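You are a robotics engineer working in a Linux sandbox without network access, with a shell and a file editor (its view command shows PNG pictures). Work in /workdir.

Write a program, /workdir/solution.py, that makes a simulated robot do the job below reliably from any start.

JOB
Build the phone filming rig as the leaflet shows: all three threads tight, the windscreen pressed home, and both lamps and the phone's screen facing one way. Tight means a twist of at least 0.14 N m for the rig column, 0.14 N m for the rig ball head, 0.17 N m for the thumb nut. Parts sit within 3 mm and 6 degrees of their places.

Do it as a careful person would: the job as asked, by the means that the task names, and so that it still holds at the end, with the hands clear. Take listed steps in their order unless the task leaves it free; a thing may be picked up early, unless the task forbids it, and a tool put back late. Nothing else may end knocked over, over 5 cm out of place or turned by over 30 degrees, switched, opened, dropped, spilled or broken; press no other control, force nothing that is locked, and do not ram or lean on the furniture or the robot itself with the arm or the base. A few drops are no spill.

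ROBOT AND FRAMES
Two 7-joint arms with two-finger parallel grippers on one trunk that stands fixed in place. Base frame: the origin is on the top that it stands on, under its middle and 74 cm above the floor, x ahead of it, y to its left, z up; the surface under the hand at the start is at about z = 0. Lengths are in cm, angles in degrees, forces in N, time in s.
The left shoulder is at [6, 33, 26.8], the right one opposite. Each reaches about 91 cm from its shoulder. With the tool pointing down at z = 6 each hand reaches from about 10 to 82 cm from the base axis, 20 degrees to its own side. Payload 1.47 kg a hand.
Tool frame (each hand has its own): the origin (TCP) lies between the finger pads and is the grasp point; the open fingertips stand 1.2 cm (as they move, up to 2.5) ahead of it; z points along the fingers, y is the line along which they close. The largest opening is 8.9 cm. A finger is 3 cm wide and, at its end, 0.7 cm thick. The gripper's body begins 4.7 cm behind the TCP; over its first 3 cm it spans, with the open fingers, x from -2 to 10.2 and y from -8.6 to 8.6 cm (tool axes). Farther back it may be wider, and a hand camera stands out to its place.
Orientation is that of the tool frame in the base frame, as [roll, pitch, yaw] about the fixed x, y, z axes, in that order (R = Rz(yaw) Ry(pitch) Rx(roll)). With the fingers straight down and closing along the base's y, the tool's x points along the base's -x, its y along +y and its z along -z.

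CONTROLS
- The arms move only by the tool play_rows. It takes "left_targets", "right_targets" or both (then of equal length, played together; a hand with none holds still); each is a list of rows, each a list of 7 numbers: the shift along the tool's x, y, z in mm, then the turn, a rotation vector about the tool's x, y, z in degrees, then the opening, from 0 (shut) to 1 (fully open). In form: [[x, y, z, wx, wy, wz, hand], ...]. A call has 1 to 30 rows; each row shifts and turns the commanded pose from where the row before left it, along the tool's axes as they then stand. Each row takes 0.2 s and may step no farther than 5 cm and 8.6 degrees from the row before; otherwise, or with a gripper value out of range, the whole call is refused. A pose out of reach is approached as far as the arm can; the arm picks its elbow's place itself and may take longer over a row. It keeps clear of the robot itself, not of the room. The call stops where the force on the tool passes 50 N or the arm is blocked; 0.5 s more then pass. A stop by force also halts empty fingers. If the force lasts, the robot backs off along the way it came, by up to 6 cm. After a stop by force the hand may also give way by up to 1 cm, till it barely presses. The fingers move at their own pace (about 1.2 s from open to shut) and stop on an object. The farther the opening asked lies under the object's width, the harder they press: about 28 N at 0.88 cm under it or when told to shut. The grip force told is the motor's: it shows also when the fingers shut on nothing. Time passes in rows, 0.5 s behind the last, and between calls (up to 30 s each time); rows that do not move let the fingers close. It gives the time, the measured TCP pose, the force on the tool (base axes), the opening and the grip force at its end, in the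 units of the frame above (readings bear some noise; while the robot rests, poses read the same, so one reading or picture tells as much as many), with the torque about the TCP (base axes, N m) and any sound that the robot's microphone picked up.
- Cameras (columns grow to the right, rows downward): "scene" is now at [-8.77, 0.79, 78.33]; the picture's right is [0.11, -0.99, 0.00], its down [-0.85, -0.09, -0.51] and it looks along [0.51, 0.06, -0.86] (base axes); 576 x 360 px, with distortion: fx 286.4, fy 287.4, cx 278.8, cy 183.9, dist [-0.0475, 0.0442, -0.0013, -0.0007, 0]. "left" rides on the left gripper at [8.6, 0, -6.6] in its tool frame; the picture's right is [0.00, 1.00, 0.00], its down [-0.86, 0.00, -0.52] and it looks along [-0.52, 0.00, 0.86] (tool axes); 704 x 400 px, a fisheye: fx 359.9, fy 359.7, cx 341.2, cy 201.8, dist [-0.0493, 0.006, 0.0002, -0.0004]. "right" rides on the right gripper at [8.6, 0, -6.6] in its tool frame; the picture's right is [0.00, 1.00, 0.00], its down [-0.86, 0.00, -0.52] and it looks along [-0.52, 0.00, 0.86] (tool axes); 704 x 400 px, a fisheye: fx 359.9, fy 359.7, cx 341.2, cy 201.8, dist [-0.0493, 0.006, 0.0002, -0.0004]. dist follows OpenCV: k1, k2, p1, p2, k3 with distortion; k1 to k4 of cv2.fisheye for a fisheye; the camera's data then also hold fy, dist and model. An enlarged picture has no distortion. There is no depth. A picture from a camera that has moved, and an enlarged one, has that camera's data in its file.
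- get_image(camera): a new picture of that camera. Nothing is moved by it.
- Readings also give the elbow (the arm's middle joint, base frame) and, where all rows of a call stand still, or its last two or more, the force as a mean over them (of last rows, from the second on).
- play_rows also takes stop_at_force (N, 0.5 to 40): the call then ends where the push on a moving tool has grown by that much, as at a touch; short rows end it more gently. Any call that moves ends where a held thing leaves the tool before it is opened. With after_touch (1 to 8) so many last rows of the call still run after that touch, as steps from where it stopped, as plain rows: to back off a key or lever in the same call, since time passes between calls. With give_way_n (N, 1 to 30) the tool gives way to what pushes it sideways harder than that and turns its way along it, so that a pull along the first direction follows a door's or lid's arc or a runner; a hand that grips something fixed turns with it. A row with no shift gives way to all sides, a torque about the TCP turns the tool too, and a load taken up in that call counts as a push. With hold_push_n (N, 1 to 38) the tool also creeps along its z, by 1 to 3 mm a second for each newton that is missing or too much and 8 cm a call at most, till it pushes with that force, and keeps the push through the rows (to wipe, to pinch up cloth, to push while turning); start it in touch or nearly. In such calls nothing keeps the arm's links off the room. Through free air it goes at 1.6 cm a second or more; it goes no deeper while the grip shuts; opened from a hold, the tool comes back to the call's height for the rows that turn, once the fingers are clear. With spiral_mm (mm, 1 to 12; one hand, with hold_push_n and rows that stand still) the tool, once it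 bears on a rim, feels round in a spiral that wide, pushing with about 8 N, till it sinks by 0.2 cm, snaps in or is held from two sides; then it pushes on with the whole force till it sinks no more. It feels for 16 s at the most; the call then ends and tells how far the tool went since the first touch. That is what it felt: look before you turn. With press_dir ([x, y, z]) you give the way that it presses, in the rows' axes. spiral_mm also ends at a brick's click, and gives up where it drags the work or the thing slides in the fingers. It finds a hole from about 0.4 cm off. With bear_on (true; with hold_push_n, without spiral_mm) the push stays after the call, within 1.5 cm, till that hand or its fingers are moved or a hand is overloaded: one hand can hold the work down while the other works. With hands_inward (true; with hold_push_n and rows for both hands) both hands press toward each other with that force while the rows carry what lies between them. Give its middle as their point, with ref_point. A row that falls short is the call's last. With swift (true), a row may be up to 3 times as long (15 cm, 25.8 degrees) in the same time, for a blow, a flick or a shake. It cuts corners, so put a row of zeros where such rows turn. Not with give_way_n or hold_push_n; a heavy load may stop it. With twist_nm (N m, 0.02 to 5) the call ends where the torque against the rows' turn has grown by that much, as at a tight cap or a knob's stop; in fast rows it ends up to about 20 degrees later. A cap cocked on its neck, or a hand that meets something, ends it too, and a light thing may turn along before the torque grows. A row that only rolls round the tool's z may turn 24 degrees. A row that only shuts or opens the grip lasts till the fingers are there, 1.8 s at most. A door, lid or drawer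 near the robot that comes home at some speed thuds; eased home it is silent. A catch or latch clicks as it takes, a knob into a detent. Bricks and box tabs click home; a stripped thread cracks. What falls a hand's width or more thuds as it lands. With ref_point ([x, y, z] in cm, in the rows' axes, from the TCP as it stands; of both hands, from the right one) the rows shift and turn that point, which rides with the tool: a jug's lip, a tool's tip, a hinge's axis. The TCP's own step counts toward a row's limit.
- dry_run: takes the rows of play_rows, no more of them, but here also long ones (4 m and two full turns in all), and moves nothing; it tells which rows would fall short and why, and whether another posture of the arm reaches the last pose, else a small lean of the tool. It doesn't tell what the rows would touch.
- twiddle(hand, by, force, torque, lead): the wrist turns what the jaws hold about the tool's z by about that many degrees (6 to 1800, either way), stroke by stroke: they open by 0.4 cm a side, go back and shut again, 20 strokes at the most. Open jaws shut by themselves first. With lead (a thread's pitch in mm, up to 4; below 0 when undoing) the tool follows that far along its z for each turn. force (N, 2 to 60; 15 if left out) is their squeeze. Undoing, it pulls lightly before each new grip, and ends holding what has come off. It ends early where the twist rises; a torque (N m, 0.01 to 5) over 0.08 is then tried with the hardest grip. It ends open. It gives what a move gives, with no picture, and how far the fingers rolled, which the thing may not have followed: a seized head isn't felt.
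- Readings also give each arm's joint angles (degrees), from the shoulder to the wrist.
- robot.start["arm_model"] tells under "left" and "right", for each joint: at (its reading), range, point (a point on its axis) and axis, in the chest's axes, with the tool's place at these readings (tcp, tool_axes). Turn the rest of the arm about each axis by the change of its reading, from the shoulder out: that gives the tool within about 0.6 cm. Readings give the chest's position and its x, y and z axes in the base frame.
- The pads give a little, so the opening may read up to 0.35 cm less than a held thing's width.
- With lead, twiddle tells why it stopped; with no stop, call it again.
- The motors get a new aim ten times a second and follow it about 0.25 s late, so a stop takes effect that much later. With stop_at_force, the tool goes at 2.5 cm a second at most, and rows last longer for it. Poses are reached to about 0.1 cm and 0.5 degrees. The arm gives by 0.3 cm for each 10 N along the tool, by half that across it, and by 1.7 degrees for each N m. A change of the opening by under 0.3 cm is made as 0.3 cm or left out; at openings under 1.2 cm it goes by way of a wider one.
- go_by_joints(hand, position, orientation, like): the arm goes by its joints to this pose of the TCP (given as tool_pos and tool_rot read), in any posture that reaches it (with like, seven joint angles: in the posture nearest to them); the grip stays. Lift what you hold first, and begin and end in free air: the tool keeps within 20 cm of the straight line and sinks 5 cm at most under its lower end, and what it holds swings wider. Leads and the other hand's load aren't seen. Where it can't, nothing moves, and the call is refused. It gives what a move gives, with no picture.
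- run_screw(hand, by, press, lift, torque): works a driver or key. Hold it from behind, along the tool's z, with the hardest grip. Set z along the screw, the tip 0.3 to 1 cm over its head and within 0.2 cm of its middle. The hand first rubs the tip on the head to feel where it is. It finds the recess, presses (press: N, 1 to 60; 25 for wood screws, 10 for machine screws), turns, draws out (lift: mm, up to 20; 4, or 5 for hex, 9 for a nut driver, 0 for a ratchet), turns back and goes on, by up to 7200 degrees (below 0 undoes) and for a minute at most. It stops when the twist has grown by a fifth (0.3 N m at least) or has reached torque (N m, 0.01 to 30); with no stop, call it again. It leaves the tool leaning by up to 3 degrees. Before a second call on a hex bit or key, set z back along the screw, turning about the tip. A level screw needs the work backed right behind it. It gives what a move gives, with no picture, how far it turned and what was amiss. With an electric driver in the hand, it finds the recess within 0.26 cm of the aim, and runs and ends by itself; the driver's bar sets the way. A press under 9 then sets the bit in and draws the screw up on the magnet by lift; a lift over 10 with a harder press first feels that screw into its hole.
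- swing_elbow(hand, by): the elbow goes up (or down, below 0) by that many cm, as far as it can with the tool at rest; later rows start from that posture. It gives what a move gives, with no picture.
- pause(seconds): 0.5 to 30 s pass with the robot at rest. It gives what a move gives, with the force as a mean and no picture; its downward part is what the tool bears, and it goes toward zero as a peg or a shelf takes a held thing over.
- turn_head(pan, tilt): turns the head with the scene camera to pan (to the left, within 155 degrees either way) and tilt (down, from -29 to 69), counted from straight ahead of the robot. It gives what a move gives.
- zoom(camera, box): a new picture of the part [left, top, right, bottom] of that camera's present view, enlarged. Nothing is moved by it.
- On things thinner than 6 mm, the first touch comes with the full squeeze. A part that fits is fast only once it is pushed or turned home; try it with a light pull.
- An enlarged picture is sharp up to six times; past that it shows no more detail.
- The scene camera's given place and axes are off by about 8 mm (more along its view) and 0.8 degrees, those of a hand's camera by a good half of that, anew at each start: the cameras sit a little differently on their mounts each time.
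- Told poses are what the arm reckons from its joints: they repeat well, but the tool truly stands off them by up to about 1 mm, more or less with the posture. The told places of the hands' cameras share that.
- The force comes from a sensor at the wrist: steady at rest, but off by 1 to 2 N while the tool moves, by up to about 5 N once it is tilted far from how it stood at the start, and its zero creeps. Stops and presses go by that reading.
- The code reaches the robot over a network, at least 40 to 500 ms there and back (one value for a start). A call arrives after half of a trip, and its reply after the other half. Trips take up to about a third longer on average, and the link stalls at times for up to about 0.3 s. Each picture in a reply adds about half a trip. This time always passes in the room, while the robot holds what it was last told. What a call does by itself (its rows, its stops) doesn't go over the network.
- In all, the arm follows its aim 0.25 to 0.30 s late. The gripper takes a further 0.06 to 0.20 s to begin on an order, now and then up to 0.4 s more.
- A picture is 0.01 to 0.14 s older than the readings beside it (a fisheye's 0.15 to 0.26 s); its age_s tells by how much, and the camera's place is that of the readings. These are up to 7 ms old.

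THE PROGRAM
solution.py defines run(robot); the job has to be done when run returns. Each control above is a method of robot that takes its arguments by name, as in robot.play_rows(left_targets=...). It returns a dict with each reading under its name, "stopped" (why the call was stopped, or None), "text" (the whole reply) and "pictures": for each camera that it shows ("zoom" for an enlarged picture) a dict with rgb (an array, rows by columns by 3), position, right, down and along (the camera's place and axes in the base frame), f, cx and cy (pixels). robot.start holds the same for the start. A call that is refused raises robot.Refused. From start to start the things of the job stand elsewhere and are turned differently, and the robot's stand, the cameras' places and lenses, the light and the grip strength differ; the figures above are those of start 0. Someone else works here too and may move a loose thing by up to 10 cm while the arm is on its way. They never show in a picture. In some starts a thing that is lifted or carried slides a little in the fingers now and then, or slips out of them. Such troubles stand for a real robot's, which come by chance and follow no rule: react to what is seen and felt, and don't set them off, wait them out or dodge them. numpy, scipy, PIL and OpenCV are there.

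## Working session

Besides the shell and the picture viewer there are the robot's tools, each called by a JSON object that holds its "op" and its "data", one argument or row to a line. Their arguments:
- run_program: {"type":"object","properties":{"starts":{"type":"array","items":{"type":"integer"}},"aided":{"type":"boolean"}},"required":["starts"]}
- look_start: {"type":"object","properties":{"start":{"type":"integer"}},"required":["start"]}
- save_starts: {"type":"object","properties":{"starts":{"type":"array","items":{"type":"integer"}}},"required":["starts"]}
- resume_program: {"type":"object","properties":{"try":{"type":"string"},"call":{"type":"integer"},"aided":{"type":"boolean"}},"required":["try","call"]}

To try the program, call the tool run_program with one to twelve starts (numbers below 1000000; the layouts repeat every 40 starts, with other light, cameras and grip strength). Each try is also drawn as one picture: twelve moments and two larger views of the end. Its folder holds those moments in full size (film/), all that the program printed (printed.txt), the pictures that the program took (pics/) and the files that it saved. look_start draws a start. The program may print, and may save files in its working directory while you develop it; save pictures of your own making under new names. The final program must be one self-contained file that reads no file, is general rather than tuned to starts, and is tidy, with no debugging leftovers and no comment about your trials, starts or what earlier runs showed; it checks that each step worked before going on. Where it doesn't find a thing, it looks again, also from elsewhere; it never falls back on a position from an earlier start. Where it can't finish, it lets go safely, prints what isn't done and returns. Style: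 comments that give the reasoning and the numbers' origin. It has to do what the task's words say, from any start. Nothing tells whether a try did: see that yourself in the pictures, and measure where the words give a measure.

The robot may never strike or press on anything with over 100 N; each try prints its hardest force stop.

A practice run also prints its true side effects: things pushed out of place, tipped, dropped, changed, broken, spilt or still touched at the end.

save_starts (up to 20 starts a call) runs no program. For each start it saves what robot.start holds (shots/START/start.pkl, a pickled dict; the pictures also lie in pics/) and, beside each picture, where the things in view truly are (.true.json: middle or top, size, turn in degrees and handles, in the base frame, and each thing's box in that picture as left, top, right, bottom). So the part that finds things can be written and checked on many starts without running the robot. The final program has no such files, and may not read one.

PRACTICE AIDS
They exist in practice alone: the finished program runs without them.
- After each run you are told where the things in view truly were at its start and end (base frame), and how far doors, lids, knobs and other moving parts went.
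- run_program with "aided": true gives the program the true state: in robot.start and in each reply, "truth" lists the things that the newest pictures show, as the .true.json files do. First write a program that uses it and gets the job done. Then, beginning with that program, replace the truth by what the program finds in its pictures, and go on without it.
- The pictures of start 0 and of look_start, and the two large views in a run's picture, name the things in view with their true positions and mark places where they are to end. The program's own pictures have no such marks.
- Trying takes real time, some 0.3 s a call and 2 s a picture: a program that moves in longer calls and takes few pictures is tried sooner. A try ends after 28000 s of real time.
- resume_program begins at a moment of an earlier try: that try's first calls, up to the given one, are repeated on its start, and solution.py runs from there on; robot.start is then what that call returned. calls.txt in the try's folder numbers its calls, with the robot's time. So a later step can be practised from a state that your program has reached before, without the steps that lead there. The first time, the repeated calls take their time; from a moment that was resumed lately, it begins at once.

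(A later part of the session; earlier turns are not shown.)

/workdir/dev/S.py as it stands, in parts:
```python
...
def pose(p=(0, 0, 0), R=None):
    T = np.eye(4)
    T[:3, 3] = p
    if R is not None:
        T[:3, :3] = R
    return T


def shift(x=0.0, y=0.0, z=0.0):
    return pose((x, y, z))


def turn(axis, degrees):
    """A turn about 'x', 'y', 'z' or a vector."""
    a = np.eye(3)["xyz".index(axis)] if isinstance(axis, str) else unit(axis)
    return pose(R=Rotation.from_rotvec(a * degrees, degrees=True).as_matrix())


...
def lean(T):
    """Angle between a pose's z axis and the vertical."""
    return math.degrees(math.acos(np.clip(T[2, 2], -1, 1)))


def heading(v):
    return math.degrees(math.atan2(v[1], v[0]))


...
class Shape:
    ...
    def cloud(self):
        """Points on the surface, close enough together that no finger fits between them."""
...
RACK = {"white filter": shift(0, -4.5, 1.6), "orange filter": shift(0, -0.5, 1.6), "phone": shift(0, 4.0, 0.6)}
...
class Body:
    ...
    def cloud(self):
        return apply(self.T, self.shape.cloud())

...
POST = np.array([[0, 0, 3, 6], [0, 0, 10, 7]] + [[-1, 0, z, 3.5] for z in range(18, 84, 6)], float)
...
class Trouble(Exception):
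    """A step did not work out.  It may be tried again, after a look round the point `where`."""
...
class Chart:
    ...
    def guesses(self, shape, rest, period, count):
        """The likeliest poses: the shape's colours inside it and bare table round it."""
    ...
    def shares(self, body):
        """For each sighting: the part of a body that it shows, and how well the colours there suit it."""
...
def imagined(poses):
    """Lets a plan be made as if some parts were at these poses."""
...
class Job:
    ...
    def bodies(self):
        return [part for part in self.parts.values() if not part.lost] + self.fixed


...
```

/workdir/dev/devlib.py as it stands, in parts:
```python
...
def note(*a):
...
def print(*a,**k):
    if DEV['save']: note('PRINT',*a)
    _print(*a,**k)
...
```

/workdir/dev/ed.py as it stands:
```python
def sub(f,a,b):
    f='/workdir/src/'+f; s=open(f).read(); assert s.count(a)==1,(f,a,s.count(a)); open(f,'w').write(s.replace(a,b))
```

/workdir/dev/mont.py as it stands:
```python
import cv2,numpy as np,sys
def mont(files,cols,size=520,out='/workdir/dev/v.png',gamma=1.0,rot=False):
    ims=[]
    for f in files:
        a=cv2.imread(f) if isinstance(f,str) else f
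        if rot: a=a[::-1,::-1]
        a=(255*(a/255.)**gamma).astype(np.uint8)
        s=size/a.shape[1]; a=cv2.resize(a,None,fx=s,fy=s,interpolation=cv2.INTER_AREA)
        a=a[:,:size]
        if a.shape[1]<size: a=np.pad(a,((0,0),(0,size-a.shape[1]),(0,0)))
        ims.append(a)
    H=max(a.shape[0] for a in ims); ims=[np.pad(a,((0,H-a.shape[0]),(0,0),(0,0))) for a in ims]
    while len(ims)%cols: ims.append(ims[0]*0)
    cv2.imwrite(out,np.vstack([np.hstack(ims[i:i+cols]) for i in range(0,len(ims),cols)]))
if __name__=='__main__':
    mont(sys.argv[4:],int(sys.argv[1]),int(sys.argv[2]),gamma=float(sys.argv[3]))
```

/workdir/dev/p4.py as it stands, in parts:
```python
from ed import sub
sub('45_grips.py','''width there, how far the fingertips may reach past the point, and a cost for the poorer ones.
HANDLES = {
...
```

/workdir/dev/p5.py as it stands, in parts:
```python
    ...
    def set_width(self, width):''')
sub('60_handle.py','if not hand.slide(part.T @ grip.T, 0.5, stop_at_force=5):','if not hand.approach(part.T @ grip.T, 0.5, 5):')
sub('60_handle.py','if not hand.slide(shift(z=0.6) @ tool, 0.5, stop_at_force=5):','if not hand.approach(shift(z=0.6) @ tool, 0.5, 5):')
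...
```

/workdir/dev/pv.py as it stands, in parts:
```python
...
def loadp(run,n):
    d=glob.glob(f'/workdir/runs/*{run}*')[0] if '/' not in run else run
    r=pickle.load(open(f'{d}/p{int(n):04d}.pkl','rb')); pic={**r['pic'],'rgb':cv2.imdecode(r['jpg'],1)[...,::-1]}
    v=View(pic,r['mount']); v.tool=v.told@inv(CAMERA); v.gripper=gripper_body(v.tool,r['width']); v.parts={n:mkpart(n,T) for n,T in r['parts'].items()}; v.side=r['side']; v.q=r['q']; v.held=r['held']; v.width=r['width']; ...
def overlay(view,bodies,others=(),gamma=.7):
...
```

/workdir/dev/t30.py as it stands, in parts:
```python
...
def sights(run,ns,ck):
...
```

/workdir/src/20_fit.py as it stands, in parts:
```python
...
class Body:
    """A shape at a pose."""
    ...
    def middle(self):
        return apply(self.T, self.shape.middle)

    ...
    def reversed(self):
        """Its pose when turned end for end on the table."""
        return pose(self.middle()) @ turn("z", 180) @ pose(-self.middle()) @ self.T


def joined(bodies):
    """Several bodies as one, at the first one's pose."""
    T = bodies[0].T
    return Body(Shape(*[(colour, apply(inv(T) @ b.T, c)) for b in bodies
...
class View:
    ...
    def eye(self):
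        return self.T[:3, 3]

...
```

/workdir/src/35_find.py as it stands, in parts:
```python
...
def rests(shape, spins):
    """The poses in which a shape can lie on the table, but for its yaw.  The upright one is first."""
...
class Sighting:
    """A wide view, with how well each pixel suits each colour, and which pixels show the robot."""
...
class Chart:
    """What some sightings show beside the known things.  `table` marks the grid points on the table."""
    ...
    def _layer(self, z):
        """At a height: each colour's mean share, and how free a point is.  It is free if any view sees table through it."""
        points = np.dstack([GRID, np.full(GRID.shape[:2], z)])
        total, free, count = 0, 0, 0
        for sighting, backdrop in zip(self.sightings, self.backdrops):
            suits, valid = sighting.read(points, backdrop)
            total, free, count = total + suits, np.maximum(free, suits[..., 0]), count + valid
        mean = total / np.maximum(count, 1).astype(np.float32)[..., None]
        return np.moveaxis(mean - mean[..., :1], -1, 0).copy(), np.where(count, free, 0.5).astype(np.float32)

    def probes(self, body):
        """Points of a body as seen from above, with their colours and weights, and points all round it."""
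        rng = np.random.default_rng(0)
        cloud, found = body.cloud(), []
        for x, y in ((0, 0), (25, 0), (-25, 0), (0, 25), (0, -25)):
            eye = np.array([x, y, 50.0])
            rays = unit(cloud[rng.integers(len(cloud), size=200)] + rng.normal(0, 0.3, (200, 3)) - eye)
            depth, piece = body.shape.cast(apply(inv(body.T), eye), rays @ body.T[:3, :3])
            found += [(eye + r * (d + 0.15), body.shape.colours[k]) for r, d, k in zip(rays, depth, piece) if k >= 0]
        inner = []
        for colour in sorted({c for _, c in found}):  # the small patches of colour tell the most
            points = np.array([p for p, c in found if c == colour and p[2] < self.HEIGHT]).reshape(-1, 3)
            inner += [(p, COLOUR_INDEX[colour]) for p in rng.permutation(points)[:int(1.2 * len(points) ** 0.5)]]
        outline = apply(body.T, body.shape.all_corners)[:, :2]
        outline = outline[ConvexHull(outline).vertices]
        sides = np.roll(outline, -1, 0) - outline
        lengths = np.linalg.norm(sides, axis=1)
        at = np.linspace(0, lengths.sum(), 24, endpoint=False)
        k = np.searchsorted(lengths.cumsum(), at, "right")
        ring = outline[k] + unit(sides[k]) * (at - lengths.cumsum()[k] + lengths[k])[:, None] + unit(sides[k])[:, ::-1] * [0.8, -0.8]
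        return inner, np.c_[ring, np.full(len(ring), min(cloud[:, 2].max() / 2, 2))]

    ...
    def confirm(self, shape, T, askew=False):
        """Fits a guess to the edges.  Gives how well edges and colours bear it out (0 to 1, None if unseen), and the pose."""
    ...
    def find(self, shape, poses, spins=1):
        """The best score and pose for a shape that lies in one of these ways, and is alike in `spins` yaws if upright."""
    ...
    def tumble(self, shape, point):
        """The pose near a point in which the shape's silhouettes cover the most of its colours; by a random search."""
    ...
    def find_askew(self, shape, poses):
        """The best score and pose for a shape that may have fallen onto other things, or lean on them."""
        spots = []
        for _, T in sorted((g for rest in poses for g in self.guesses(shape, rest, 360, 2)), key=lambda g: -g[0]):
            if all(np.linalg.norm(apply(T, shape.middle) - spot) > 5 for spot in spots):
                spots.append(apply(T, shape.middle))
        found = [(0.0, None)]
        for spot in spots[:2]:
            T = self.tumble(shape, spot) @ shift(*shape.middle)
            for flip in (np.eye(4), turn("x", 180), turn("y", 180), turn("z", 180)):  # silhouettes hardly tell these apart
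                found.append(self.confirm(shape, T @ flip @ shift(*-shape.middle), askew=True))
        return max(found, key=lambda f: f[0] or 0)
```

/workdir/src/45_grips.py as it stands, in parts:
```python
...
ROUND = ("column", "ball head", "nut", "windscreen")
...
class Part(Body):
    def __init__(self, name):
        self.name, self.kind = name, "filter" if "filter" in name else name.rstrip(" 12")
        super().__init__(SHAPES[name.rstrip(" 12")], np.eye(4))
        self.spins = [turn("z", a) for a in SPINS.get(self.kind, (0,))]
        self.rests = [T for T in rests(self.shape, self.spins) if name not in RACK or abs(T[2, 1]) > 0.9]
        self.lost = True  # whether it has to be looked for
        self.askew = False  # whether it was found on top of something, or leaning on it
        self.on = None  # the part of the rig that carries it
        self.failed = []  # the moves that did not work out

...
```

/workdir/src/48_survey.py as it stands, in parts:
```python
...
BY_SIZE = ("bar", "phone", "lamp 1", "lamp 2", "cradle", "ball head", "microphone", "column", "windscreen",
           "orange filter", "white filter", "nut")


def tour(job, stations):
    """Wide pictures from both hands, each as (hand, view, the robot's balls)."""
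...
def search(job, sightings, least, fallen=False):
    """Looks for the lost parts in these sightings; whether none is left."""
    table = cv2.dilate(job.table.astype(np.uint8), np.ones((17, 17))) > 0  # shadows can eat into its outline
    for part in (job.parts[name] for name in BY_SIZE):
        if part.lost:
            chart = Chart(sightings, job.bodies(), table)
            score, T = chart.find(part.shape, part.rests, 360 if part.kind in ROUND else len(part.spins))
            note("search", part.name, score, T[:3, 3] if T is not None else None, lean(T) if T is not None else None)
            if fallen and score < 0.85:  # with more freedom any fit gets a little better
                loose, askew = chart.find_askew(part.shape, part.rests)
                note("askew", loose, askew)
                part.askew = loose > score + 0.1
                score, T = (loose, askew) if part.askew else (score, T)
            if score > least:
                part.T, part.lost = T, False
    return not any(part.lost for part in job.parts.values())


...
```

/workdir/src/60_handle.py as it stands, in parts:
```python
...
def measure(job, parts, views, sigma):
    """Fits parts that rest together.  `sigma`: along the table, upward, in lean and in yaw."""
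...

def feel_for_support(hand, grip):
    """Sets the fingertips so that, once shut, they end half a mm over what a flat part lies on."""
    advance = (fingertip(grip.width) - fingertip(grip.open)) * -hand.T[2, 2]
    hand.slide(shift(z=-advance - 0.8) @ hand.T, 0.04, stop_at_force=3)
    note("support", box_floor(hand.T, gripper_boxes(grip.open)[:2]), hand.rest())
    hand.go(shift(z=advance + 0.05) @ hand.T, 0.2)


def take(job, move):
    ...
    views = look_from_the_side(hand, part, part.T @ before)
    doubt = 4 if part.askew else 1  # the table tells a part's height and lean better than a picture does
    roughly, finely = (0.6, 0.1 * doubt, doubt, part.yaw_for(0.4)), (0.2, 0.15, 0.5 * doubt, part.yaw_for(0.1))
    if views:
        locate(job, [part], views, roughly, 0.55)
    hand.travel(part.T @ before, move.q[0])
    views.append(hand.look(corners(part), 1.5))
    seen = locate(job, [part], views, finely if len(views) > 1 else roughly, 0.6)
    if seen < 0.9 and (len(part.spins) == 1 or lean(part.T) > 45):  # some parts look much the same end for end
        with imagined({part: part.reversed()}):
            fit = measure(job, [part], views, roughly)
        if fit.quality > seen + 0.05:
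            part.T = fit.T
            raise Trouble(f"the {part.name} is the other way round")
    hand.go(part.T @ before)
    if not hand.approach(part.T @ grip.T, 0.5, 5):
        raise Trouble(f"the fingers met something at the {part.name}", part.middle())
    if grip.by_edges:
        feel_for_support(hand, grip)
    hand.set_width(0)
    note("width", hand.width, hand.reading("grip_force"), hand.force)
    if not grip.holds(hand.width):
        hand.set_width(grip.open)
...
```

```bash
cd /workdir && ls runs; ls runs/007*/ runs/007*/pics | head -60; ls runs/009*/ | head -40
```

```text
002_start1
004_start0
005_start0
006_start0
007_start0
008_start0
009_start0
010_start0
010_start41
010_start42
010_start47
011_start0
012_start0
013_start0
014_start0
015_start0
016_start0
017_start0
018_start0
019_start101
019_start104
019_start110
019_start81
019_start82
019_start84
019_start90
019_start95
020_start120
020_start126
020_start131
020_start137
021_start126
022_start126
023_start126
024_start44
024_start55
024_start57
024_start62
025_start57
026_start44
runs/007_start0/:
calls.txt
cross_bar0.pkl
cross_bar0.png
cross_bar1.pkl
cross_bar1.png
cross_bar2.pkl
cross_bar2.png
film
film.png
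foam_windscreen_0.pkl
foam_windscreen_0.png
foam_windscreen_1.pkl
foam_windscreen_1.png
foam_windscreen_2.pkl
foam_windscreen_2.png
orange_lamp_filter_0.pkl
orange_lamp_filter_0.png
orange_lamp_filter_1.pkl
orange_lamp_filter_1.png
orange_lamp_filter_2.pkl
orange_lamp_filter_2.png
phone_cradle_0.pkl
phone_cradle_0.png
phone_cradle_1.pkl
phone_cradle_1.png
phone_cradle_2.pkl
phone_cradle_2.png
pics
printed.txt
rig_ball_head0.pkl
rig_ball_head0.png
rig_ball_head1.pkl
rig_ball_head1.png
rig_ball_head2.pkl
rig_ball_head2.png
rig_column0.pkl
rig_column0.png
rig_column1.pkl
rig_column1.png
rig_column2.pkl
rig_column2.png
rig_microphone_0.pkl
rig_microphone_0.png
rig_microphone_1.pkl
rig_microphone_1.png
rig_microphone_2.pkl
rig_microphone_2.png
solution.py
thumb_nut0.pkl
thumb_nut0.png
thumb_nut1.pkl
thumb_nut1.png
thumb_nut2.pkl
thumb_nut2.png
video_lamp2_0.pkl
video_lamp2_0.png
video_lamp2_1.pkl
video_lamp2_1.png
video_lamp2_2.pkl
bar1.pkl
bar1.png
bar1_T.pkl
bar1own.pkl
bar1own.png
bar2.pkl
bar2.png
bar2_T.pkl
calls.txt
cradle0.pkl
cradle0.png
cradle0_T.pkl
cradle1.pkl
cradle1.png
cradle1_T.pkl
cradle1own.pkl
cradle1own.png
cradle2.pkl
cradle2.png
cradle2_T.pkl
film
film.png
filter0.pkl
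filter0.png
filter0_T.pkl
filter1.pkl
filter1.png
filter1_T.pkl
filter1own.pkl
filter1own.png
filter2.pkl
filter2.png
filter2_T.pkl
lamp0.pkl
lamp0.png
lamp0_T.pkl
lamp1.pkl
lamp1.png
lamp1_T.pkl
lamp1own.pkl
```

```bash
cd /workdir && ls runs/007*/*.png runs/009*/*.png | grep -i phone; python3 dev/mont.py 3 520 0.6 $(ls runs/007*/*.png runs/009*/*.png | grep -i phone | grep -v cradle) runs/007_start0/orange_lamp_filter_0.png runs/007_start0/orange_lamp_filter_1.png
```

```text
runs/007_start0/phone_cradle_0.png
runs/007_start0/phone_cradle_1.png
runs/007_start0/phone_cradle_2.png
runs/007_start0/rig_microphone_0.png
runs/007_start0/rig_microphone_1.png
runs/007_start0/rig_microphone_2.png
runs/009_start0/microphone0.png
runs/009_start0/microphone1.png
runs/009_start0/microphone1own.png
runs/009_start0/microphone2.png
runs/009_start0/phone0.png
runs/009_start0/phone1.png
runs/009_start0/phone1own.png
runs/009_start0/phone2.png
```

View /workdir/dev/v.png

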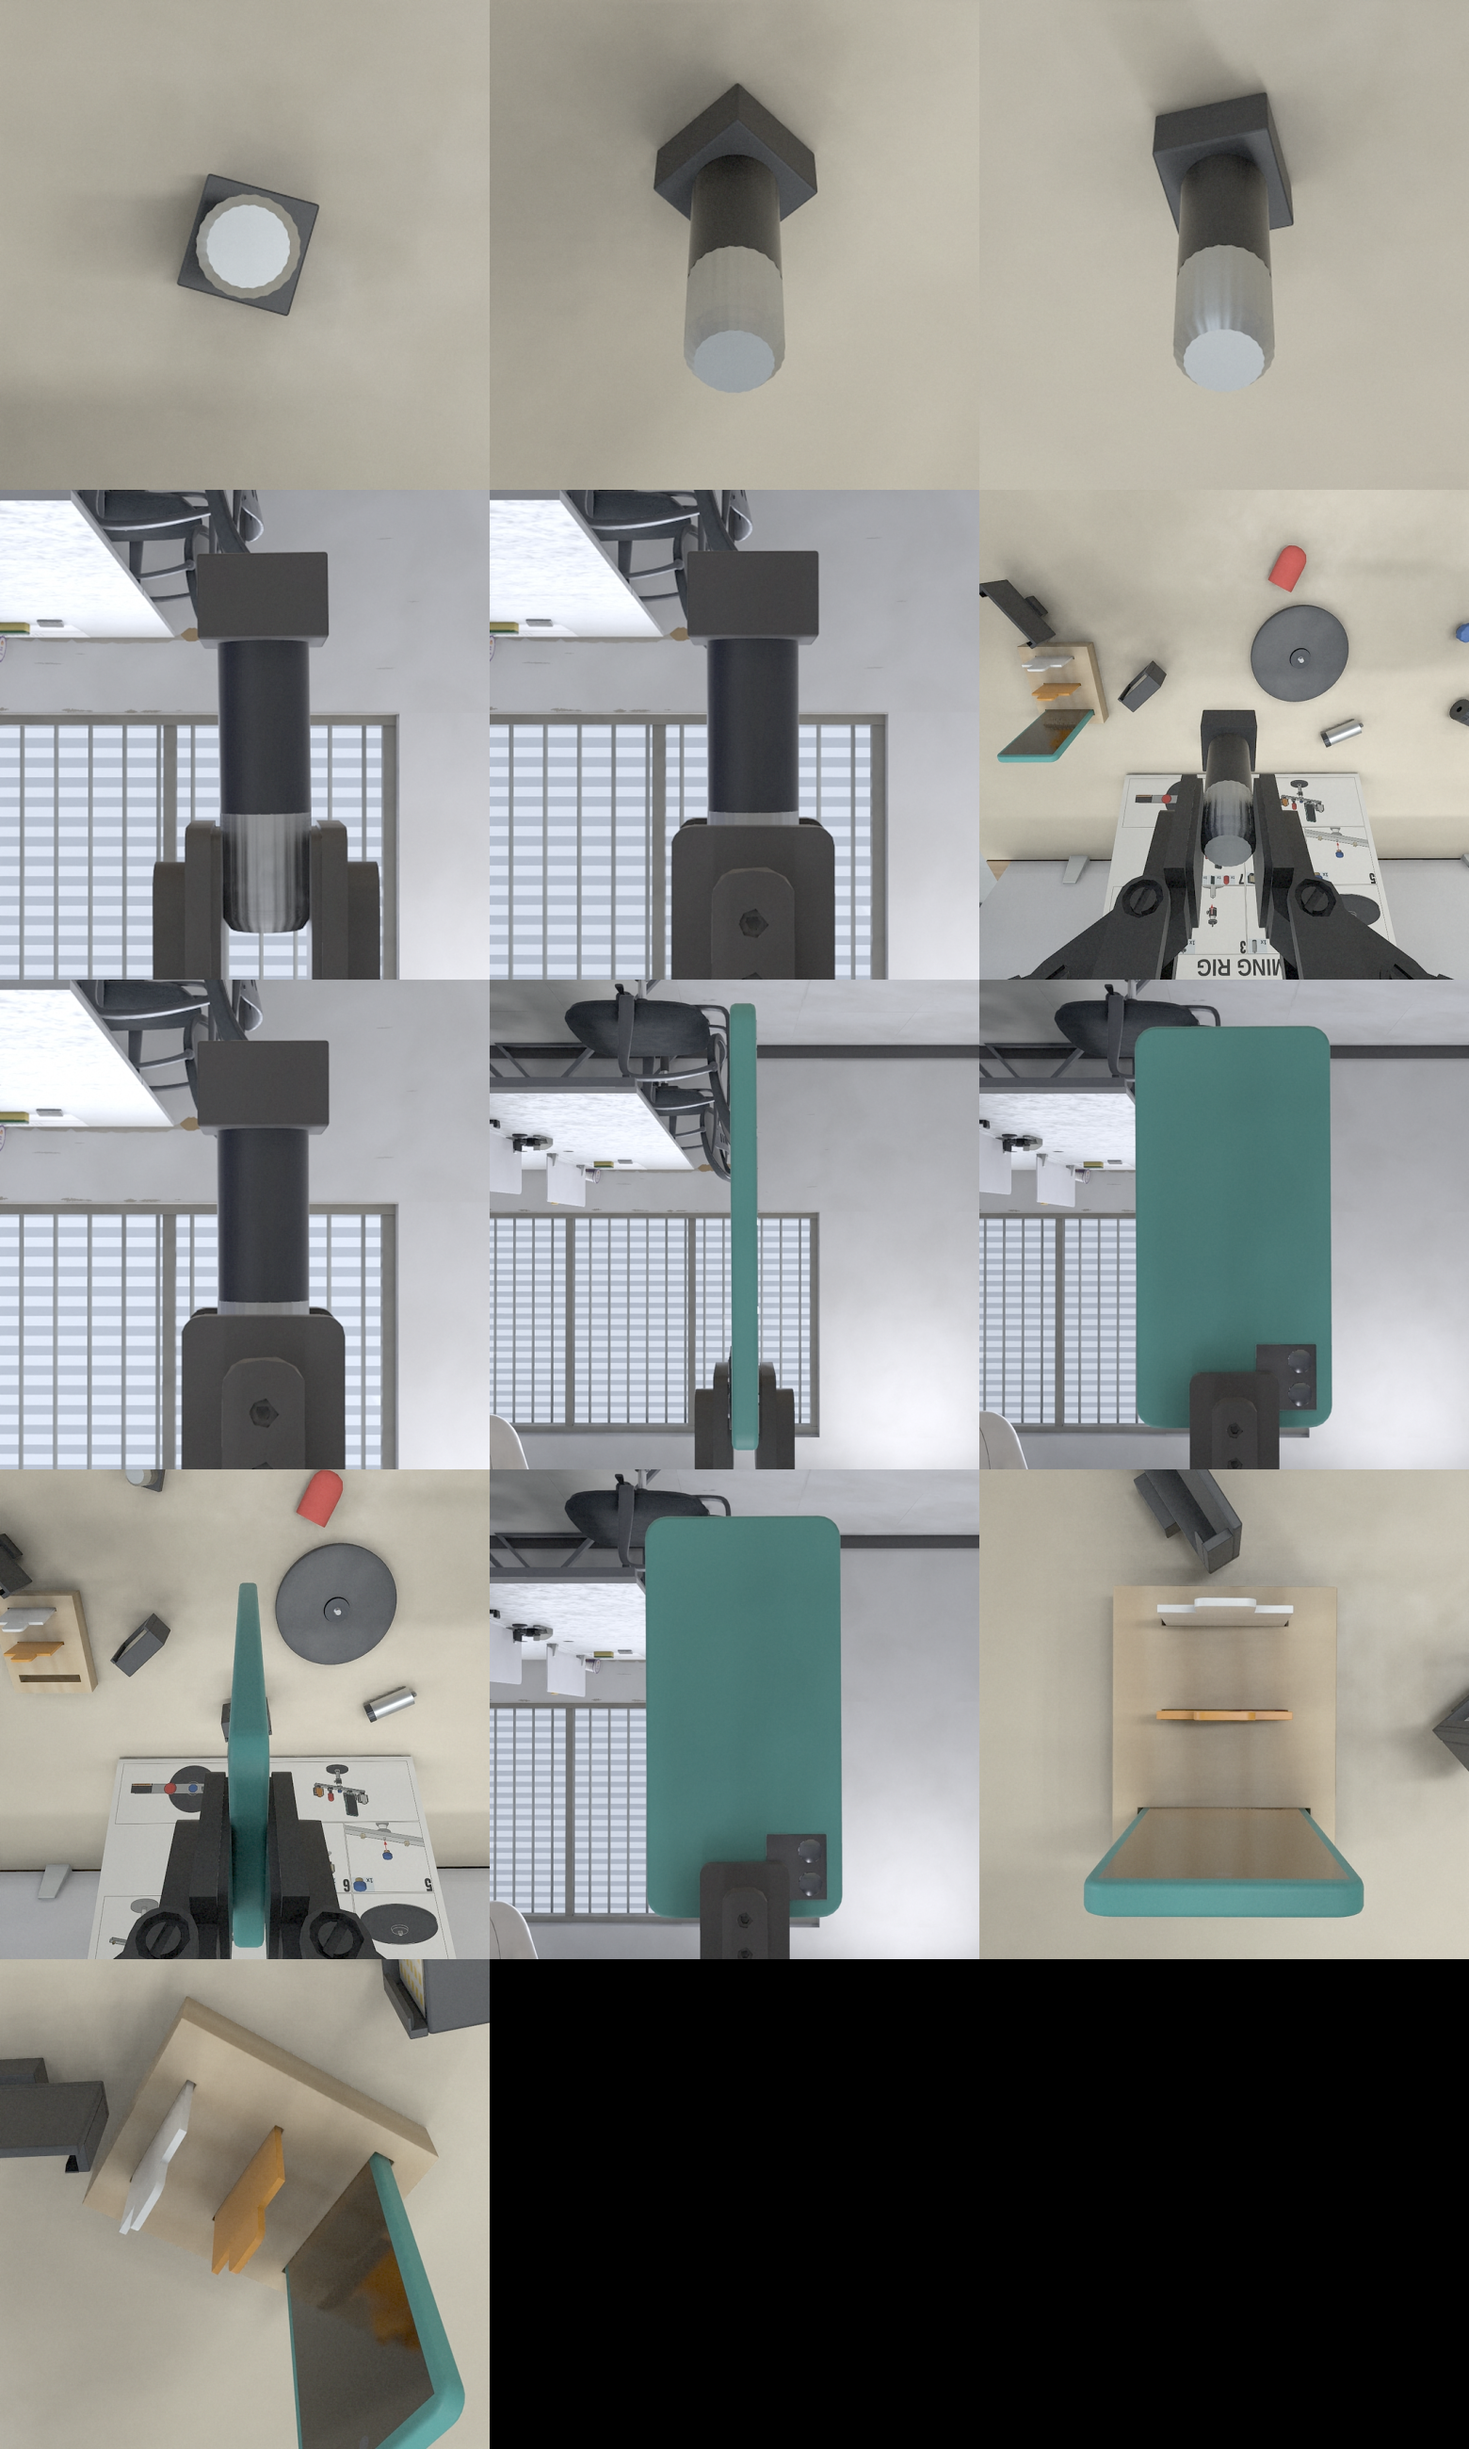

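```bash
cd /workdir && cat dev/t30.py dev/ed.py dev/devlib.py; grep -h "slip\|left the tool" runs/02[0-5]*/log.txt | cut -c1-150
```

```text
from pv import *
def sights(run,ns,ck):
    job=load_ck(ck); S=[]
    for n in ns:
        v=loadp(run,n); h=job.hands[v.side=='right']
        S.append(Sighting(v,h.table_colour,np.concatenate([POST]+[b for g,q in zip(job.hands,v.q) for b in (g.arm.foot,g.arm.balls(q)[:10])])))
    for k,p in job.parts.items():
        p.lost=k not in v.parts
        if not p.lost: p.T=v.parts[k].T
    return job,S
if __name__=='__main__':
    job,S=sights('024_start62',(894,897,900),'/workdir/runs/024_start62/ck_orangefilter.pkl')
    p=job.parts['orange filter']; ch=Chart(S,job.bodies(),job.table)
    t=time.time(); sc,T=ch.find(p.shape,p.rests,2); print(sc,apply(T,p.shape.middle),lean(T),time.time()-t)
    t=time.time(); sc,T=ch.find_askew(p.shape,p.rests); print(sc,apply(T,p.shape.middle),T[2,:3],time.time()-t)
    p.T=T; mont([overlay(s.view,[p],job.bodies()) for s in S],3,700)
def sub(f,a,b):
    f='/workdir/src/'+f; s=open(f).read(); assert s.count(a)==1,(f,a,s.count(a)); open(f,'w').write(s.replace(a,b))

import pickle,base64,zlib,time
np.set_printoptions(suppress=True,linewidth=250)
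DEV=dict(n=0,t=0,limit=3000,save=True,quiet=False)
LOG=[]
def note(*a):
    o=[]
    for x in a:
        if isinstance(x,Fit): o.append('q%.2f n%d '%(x.quality,x.count)+(str(np.concatenate([x.moved[:3],np.degrees(x.moved[3:])]).round(2)) if hasattr(x,'moved') else ''))
        elif isinstance(x,np.ndarray): o.append(str(x.round(2)))
        elif isinstance(x,float): o.append('%.2f'%x)
        else: o.append(str(x))
    line='[%d %.0f] '%(DEV['n'],DEV['t'])+' '.join(' '.join(o).split())
    if DEV['save']: open('log.txt','a').write(line+'\n')
    elif not DEV['quiet']: print(line)
    LOG.append(line)
_print=print
def print(*a,**k):
    if DEV['save']: note('PRINT',*a)
    _print(*a,**k)
_call=Job.call
def dev_call(s,name,**kw):
    Q0=[np.degrees(h.q).round(1).tolist() for h in s.hands]
    try: r=_call(s,name,**kw)
    except s.robot.Refused as e:
        note('REFUSED',name,e,*([kw['hand'],np.degrees(s.hands[kw['hand']=='right'].q),np.array(kw['like']),np.array(kw['position'])] if name=='go_by_joints' else []))
        if name=='go_by_joints' and DEV['save']: open('legs.txt','a').write(repr((0,kw['hand'],[np.degrees(h.q).round(1).tolist() for h in s.hands],kw['like']))+'\n')
        raise
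    if name=='go_by_joints' and DEV['save']: open('legs.txt','a').write(repr((1,kw['hand'],Q0,kw['like'],r[kw['hand']+'_joint angles']))+'\n')
    DEV['n']+=1
    if DEV['n']>DEV['limit']: raise SystemExit('dev call limit')
    DEV['t']=r.get('t',DEV['t'])
    if r.get('stopped') and 'changed by as much' not in r['stopped']: note('stopped:',r['stopped'])
    for l in r['text'].splitlines():
        if l.startswith('heard'): note(l)
    if DEV['save'] and 'zoom' in r.get('pictures',{}):
        pic=r['pictures']['zoom']; h=s.hands[kw['camera']=='right']
        pickle.dump(dict(pic={k:v for k,v in pic.items() if k!='rgb'},jpg=cv2.imencode('.jpg',pic['rgb'][...,::-1],[1,96])[1],T=h.T,width=h.width,side=h.side,mount=h.mount,q=[g.q for g in s.hands],
            parts={n:p.T for n,p in s.parts.items() if not p.lost},held=h.held and h.held.name),open('p%04d.pkl'%DEV['n'],'wb'))
    return r
Job.call=dev_call
def checkpoint(job,name):
    if not DEV['save']: return
    d=dict(n=DEV['n'],start={k:v for k,v in job.robot.start.items() if k in('arm_model','chest position','chest axes')},lens={h.side:{k:(v if k!='rgb' else v.shape) for k,v in h.lens.items()} for h in job.hands},
        readings={k:v for k,v in job.readings.items() if k not in('pictures','truth','text','arm_model')},
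        parts={n:(p.T,p.on and p.on.name,p.lost) for n,p in job.parts.items()},fixed=[b.T for b in job.fixed],job={k:getattr(job,k) for k in('table','floor','calibrated','bar_yaw','done')},
        hands=[{k:getattr(h,k) for k in('T','bias','mount','opening','table_colour')} for h in job.hands])
    pickle.dump(d,open('ck_%s.pkl'%name.replace(' ',''),'wb')); note('checkpoint',name)
def restore(robot,blob):
    d=pickle.loads(zlib.decompress(base64.b64decode(blob)))
    class Rb:
        def __getattr__(s,k): return getattr(robot,k)
    rb=Rb(); rb.start={**d['readings'],**d['start'],'pictures':{s:{**l,'rgb':np.zeros(l['rgb'],np.uint8)} for s,l in d['lens'].items()}}
    job=Job(rb); DEV['n']=d['n']; job.__dict__.update(d['job'])
    for n,(T,on,lost) in d['parts'].items(): p=job.parts[n]; p.T,p.on,p.lost=T,on and job.parts[on],lost
    job.fixed=[Body(s,T) for s,T in zip((LEAFLET,EMPTY_RACK,PARTITION),d['fixed'])]
    for h,s in zip(job.hands,d['hands']): h.__dict__.update(s)
    return job
[220 443] stopped: stopped in row 8 (left hand): the held thing left the tool; the commanded pose is now the measured one
[653 1319] stopped: stopped (right hand): the held thing left the tool; the commanded pose is now the measured one
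[654 1320] PRINT Fitting the cradle: the cradle slipped out of the fingers.
[104 185] stopped: stopped (right hand): the held thing left the tool; the commanded pose is now the measured one
[105 186] PRINT Fitting the column: the column slipped out of the fingers.
[889 1760] stopped: stopped (right hand): the held thing left the tool; the commanded pose is now the measured one
[890 1761] PRINT Fitting the orange filter: the orange filter slipped out of the fingers.
```

```bash
cd /workdir/dev && cat > p1.py <<'E'
from ed import sub
sub('20_fit.py','''        return pose(self.middle()) @ turn("z", 180) @ pose(-self.middle()) @ self.T
''','''        return pose(self.middle()) @ turn("z", 180) @ pose(-self.middle()) @ self.T

    def flipped(self, axis):
        """Its pose after half a turn about one of its own axes."""
        return self.T @ pose(self.shape.middle) @ turn(axis, 180) @ pose(-self.shape.middle)
''')
sub('35_find.py','''            T = self.tumble(shape, spot) @ shift(*shape.middle)
            for flip in (np.eye(4), turn("x", 180), turn("y", 180), turn("z", 180)):  # silhouettes hardly tell these apart
                found.append(self.confirm(shape, T @ flip @ shift(*-shape.middle), askew=True))
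''','''            body = Body(shape, self.tumble(shape, spot))
            for T in (body.T, *map(body.flipped, "xyz")):  # silhouettes hardly tell these apart
                found.append(self.confirm(shape, T, askew=True))
''')
sub('45_grips.py','''        self.rests = [T for T in rests(self.shape, self.spins) if name not in RACK or abs(T[2, 1]) > 0.9]
''','''        self.rests = [T for T in rests(self.shape, self.spins) if name not in RACK or max(abs(T[2, 1]), T[2, 2]) > 0.9]
''')
sub('48_survey.py','''           "orange filter", "white filter", "nut")
''','''           "orange filter", "white filter", "nut")
# What a part may fall onto: the table, the rack, the base or a filter's slot, and the phone's slot.
LEVELS = (0, 2.6, 1.6, 0.6)
''')
sub('48_survey.py','''            score, T = chart.find(part.shape, part.rests, 360 if part.kind in ROUND else len(part.spins))
''','''            poses = [shift(z=z) @ T for z in (LEVELS if fallen else [0]) for T in part.rests]
            score, T = chart.find(part.shape, poses, 360 if part.kind in ROUND else len(part.spins))
''')
sub('48_survey.py','''            if score > least:
                part.T, part.lost = T, False
''','''            if score <= least:
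                continue
            if part.kind == "phone" and T[2, 1] < -0.5:
                # Its screen looks the same from both ends.  It topples over its lower edge, or else keeps its heading.
                T = min(T, Body(part.shape, T).flipped("y"),
                        key=lambda A: np.linalg.norm((A - part.T)[:3, 3]) - 10 * A[:3, 2] @ part.T[:3, 2])
            part.T, part.lost = T, False
''')
sub('60_handle.py','''    if seen < 0.9 and (len(part.spins) == 1 or lean(part.T) > 45):  # some parts look much the same end for end
        with imagined({part: part.reversed()}):
            fit = measure(job, [part], views, roughly)
        if fit.quality > seen + 0.05:
            part.T = fit.T
            raise Trouble(f"the {part.name} is the other way round")
''','''    if part.kind == "phone" or seen < 0.9 and (len(part.spins) == 1 or lean(part.T) > 45):
        check_way_round(job, hand, part, views)
''')
sub('60_handle.py','''def feel_for_support(hand, grip):''','''def check_way_round(job, hand, part, views):
    """Some parts have much the same outline end for end or back to front, so the colours have to agree as well."""
    chart = Chart([Sighting(view, hand.table_colour, POST) for view in views], [b for b in job.bodies() if b is not part])
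    poses = [part.T] + ([part.flipped(axis) for axis in "xyz"] if part.kind == "phone" else [part.reversed()])
    (present, _), *others = (chart.confirm(part.shape, T) for T in poses)
    score, T = max(others, key=lambda found: found[0] or 0)
    note("way round", present, [s for s, _ in others])
    if score and score > (present or 1) + 0.05:
        part.T = T
        raise Trouble(f"the {part.name} is the other way round")


def feel_for_support(hand, grip):''')
E
python3 p1.py; cd ..; cat > dev/t33.py <<'E'
from t30 import *
job,S=sights('026_start44',(829,832,835),'/workdir/runs/026_start44/ck_phone.pkl')
p=job.parts['phone']; t=time.time(); print(search(job,S,.6,True),p.T.round(2),time.time()-t)
for run,ns in (('026_start44',(813,816)),('026_start44',(992,996))):
    V=[loadp(run,n) for n in ns]; job,_=sights(run,ns,'/workdir/runs/026_start44/ck_phone.pkl'); p=job.parts['phone']; p.T=loadp(run,ns[1]+6).parts['phone'].T
    t=time.time()
    try: check_way_round(job,job.hands[1],p,V)
    except Trouble as e: print(e)
    print(time.time()-t)
E
export OMP_NUM_THREADS=1 OPENBLAS_NUM_THREADS=1; python3 dev/t33.py
```

```text
[807 0] search phone 0.6134498 [ 45.21 -27.74 -0.02] 0.10
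[807 0] askew 0.04518866 [[ 0.8 0.59 0.07 78.93] [ -0.26 0.24 0.93 -33.41] [ 0.54 -0.77 0.35 -1.87] [ 0. 0. 0. 1. ]]
True [[  0.01   1.    -0.    45.21]
 [ -1.     0.01   0.   -27.74]
 [  0.     0.     1.    -0.02]
 [  0.     0.     0.     1.  ]] 5.9671900272369385
[807 0] way round 0.98007315 [np.float32(0.46706787), np.float32(0.96579105), np.float32(0.46557367)]
0.3406515121459961
[807 0] way round 0.52609974 [np.float32(0.9596047), np.float32(0.5406452), np.float32(0.9718712)]
the phone is the other way round
0.42125582695007324
```

```bash
cd /workdir; cat > dev/t33.py <<'E'
from t30 import *
job,S=sights('026_start44',(829,832,835),'/workdir/runs/026_start44/ck_phone.pkl')
p=job.parts['phone']; Tt=loadp('026_start44',1002).parts['phone'].T; Tt=Body(p.shape,Tt).flipped('z'); print(Tt.round(2))
ch=Chart(S,job.bodies(),job.table)
print(ch.confirm(p.shape,Tt)[0],list(ch.shares(Body(p.shape,Tt))))
for z in LEVELS:
    for s,T in ch.guesses(p.shape,shift(z=z),360,3):
        c=ch.confirm(p.shape,T); print(z,round(s,2),T[:3,3].round(1),round(heading(T[:3,0])),c[0],c[1][:3,3].round(1),round(heading(c[1][:3,0])))
p.T=Tt; mont([overlay(s.view,[p],job.bodies()) for s in S],3,600)
E
export OMP_NUM_THREADS=1 OPENBLAS_NUM_THREADS=1; python3 dev/t33.py
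```

```text
[[ -0.01   1.     0.    45.21]
 [ -1.    -0.01  -0.   -27.8 ]
 [ -0.    -0.     1.     2.68]
 [  0.     0.     0.     1.  ]]
0.85176706 [(np.float64(0.6094674556213018), np.float32(0.92948794)), (np.float64(0.6893491124260355), np.float32(0.6713456)), (np.float64(0.7544378698224852), np.float32(0.96608996))]
0 0.86 [ 45.5 -27.5   0. ] -90 0.6140716 [ 45.2 -27.7  -0. ] -90
0 0.7 [ 46.  -30.5   0. ] 90 0.031279363 [ 45.2 -30.1   0. ] 90
0 0.69 [ 76. -26.   0.] -45 0.0743797 [ 75.8 -25.5   0. ] -49
2.6 0.7 [ 74.  -24.5   2.6] -30 None [ 74.  -24.5   2.6] -30
2.6 0.7 [50.  36.5  2.6] 0 None [50.  36.5  2.6] 0
2.6 0.7 [ 4.  11.   2.6] 30 None [ 4.  11.   2.6] 30
1.6 0.75 [ 45.5 -27.5   1.6] -90 0.5769467 [ 45.6 -28.    1.6] -92
1.6 0.74 [ 45.5 -27.5   1.6] 90 0.14443646 [ 45.3 -27.8   1.7] 89
1.6 0.7 [ 76.  -25.5   1.6] -60 None [ 76.  -25.5   1.6] -60
0.6 0.83 [ 45.5 -27.5   0.6] -90 0.5296433 [ 45.3 -27.7   0.6] -91
0.6 0.71 [ 46.  -28.5   0.6] 90 0.08279119 [ 45.4 -27.9   0.6] 90
0.6 0.7 [ 74.  -25.    0.6] 150 0.0041390606 [ 74.1 -24.7   0.6] 143
```

View /workdir/dev/v.png

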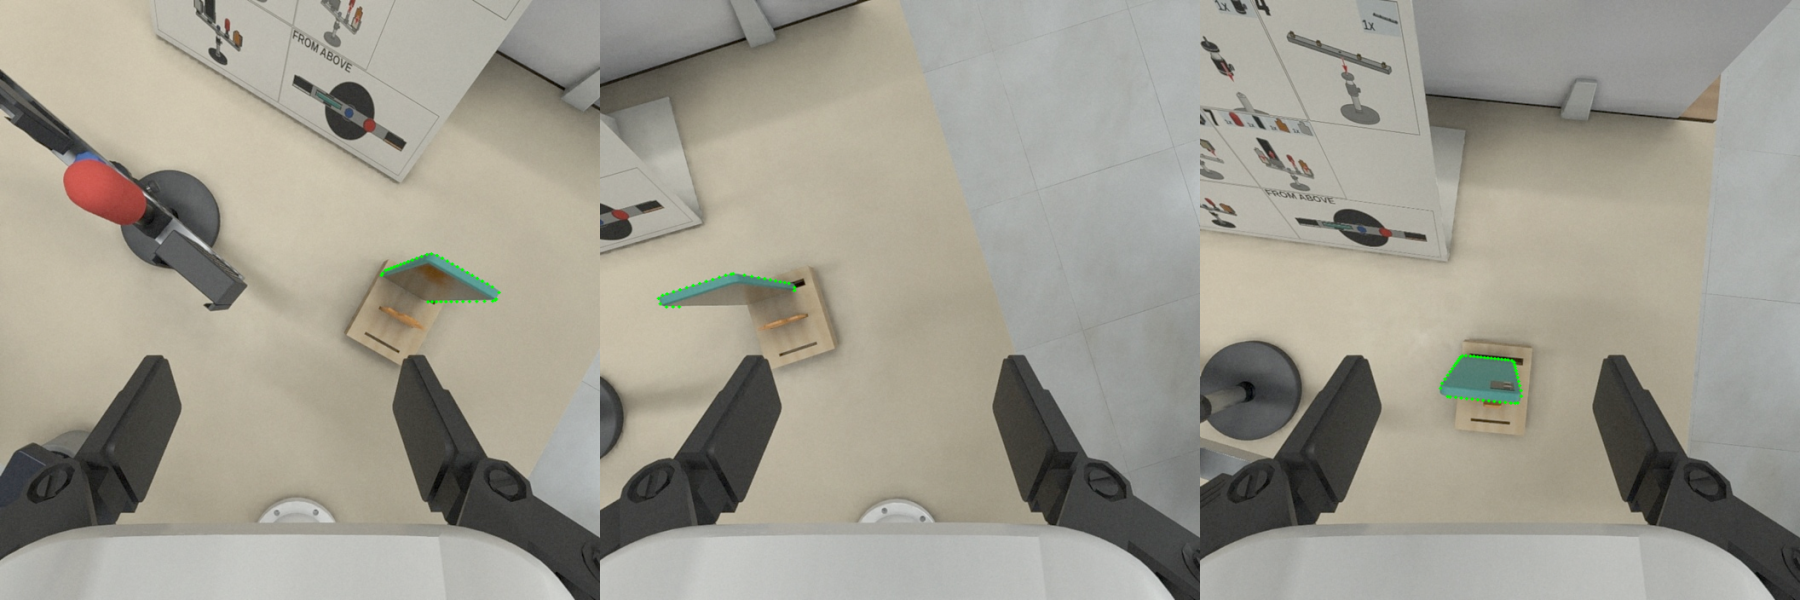

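```bash
cd /workdir/dev && cat > p1.py <<'E'
from ed import sub
sub('35_find.py','''        return inner, np.c_[ring, np.full(len(ring), min(cloud[:, 2].max() / 2, 2))]''','''        return inner, np.c_[ring, np.full(len(ring), cloud[:, 2].min() + min(np.ptp(cloud[:, 2]) / 2, 2))]''')
sub('35_find.py','''        return np.moveaxis(mean - mean[..., :1], -1, 0).copy(), np.where(count, free, 0.5).astype(np.float32)''','''        mean[count == 0, 0] = 0.4  # what no view shows is more likely table than not
        return np.moveaxis(mean - mean[..., :1], -1, 0).copy(), np.where(count, free, 0.5).astype(np.float32)''')
sub('48_survey.py','''chart.find_askew(part.shape, part.rests)''','''chart.find_askew(part.shape, poses)''')
E
python3 p1.py; cd ..; export OMP_NUM_THREADS=1 OPENBLAS_NUM_THREADS=1; python3 dev/t33.py | cut -c1-120; cat dev/sv.py
```

```text
[[ -0.01   1.     0.    45.21]
 [ -1.    -0.01  -0.   -27.8 ]
 [ -0.    -0.     1.     2.68]
 [  0.     0.     0.     1.  ]]
0.85176706 [(np.float64(0.6094674556213018), np.float32(0.92948794)), (np.float64(0.6893491124260355), np.float32(0.6713
0 0.84 [ 45.5 -27.5   0. ] -90 0.6140716 [ 45.2 -27.7  -0. ] -90
0 0.68 [ 46.  -30.5   0. ] 90 0.031279363 [ 45.2 -30.1   0. ] 90
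0 0.61 [ 44. -56.   0.] 0 0.0 [ 44. -56.  -0.] 0
2.6 0.84 [ 45.5 -27.5   2.6] -90 0.85280013 [ 45.3 -27.8   2.6] -90
2.6 0.72 [ 46.  -28.    2.6] 105 0.21983388 [ 45.3 -27.8   2.6] 90
2.6 0.62 [ 46.  -29.5   2.6] 60 0.14147405 [ 46.2 -29.3   2.6] 65
1.6 0.99 [ 45.5 -28.    1.6] -90 0.5621176 [ 45.6 -28.1   1.6] -92
1.6 0.99 [ 45.5 -27.5   1.6] 90 0.14443646 [ 45.3 -27.8   1.7] 89
1.6 0.73 [ 45.5 -31.    1.6] 90 0.060417958 [ 45.6 -30.4   1.6] 110
0.6 1.06 [ 45.5 -27.5   0.6] -90 0.5296433 [ 45.3 -27.7   0.6] -91
0.6 0.89 [ 46.  -28.5   0.6] 90 0.08279119 [ 45.4 -27.9   0.6] 90
0.6 0.83 [ 45.5 -30.5   0.6] 75 0.105646856 [ 45.7 -29.    0.6] 96
import offl
from offl import *
from mont import mont
RUNS=sorted(glob.glob('/workdir/runs/019_start*'),key=lambda d:int(d.split('start')[1]))
def load_shots(d):
    n=int(d.split('start')[1]); r=pickle.load(open(d+'/survey.pkl','rb')); job=Job(FakeRobot(n%40)); shots=[]
    for x in r['views']:
        v=View(x['pic'],np.eye(4)); v.gripper=gripper_body(v.told@inv(CAMERA),x['width'])
        shots.append((job.hands[x['side']=='right'],v,np.concatenate([POST]+[h.arm.balls(q)[:13] for h,q in zip(job.hands,x['q'])])))
    return n,job,shots,r['mounts']
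def errs(job,tr):
    o=[]
    for k,p in job.parts.items():
        if p.lost: o.append(k+' LOST'); continue
        t=min([q for q in tr.parts.values() if q.shape is p.shape],key=lambda q:np.linalg.norm(q.middle()-p.middle()))
        ax=2 if lean(p.T)>45 else 0; per=360 if ax==2 else 1 if p.kind in ROUND+('base',) else 360/len(p.spins)
        o.append('%s %.1f/%d'%(k[:3],np.linalg.norm((p.middle()-t.middle())[:2]),wrap(heading(p.T[:3,ax])-heading(t.T[:3,ax]),per)))
    for a,b in zip(job.fixed,tr.fixed): o.append('%.1f/%d'%apart(a.T,b.T))
    return ' '.join(o)
if __name__=='__main__':
    ims=[]
    for d in RUNS[int(sys.argv[1]):int(sys.argv[2])]:
        n,job,shots,mounts=load_shots(d); tr=truth_job(n); t=time.time(); DEV['quiet']=True; LOG.clear()
        ok=find_furniture(job,sightings_of(shots)); e0=np.linalg.norm((job.parts['base'].T-tr.parts['base'].T)[:2,3])
        for h,m in zip(job.hands,mounts): h.mount=m
        job.calibrated=True; S=sightings_of(shots); ok2=find_furniture(job,S); ok3=search(job,S,.6)
        print(n,ok,'%.1f'%e0,ok2,ok3,'%.0fs'%(time.time()-t),' '.join([w for w in l.split()[3:] if w[0].isdigit() and '.' in w][0] for l in LOG if len(l.split())>3)); print('   ',errs(job,tr),flush=True)
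        im=np.zeros(job.table.shape+(3,),np.uint8); im[job.table]=110
        for b in job.bodies():
            c=((b.cloud()[:,:2]-GRID[0,0])/CELL).round().astype(int); c=c[((c>=0)&(c<im.shape[:2])).all(1)]; im[tuple(c.T)]=(0,200,255)
        ims.append(np.ascontiguousarray(cv2.resize(im[::-1,::-1],None,fx=1.5,fy=1.5)))
    cv2.imwrite('/workdir/dev/v.png',np.vstack([np.hstack(ims[i:i+3]+[0*ims[0]]*(3-len(ims[i:i+3]))) for i in range(0,len(ims),3)]))
```

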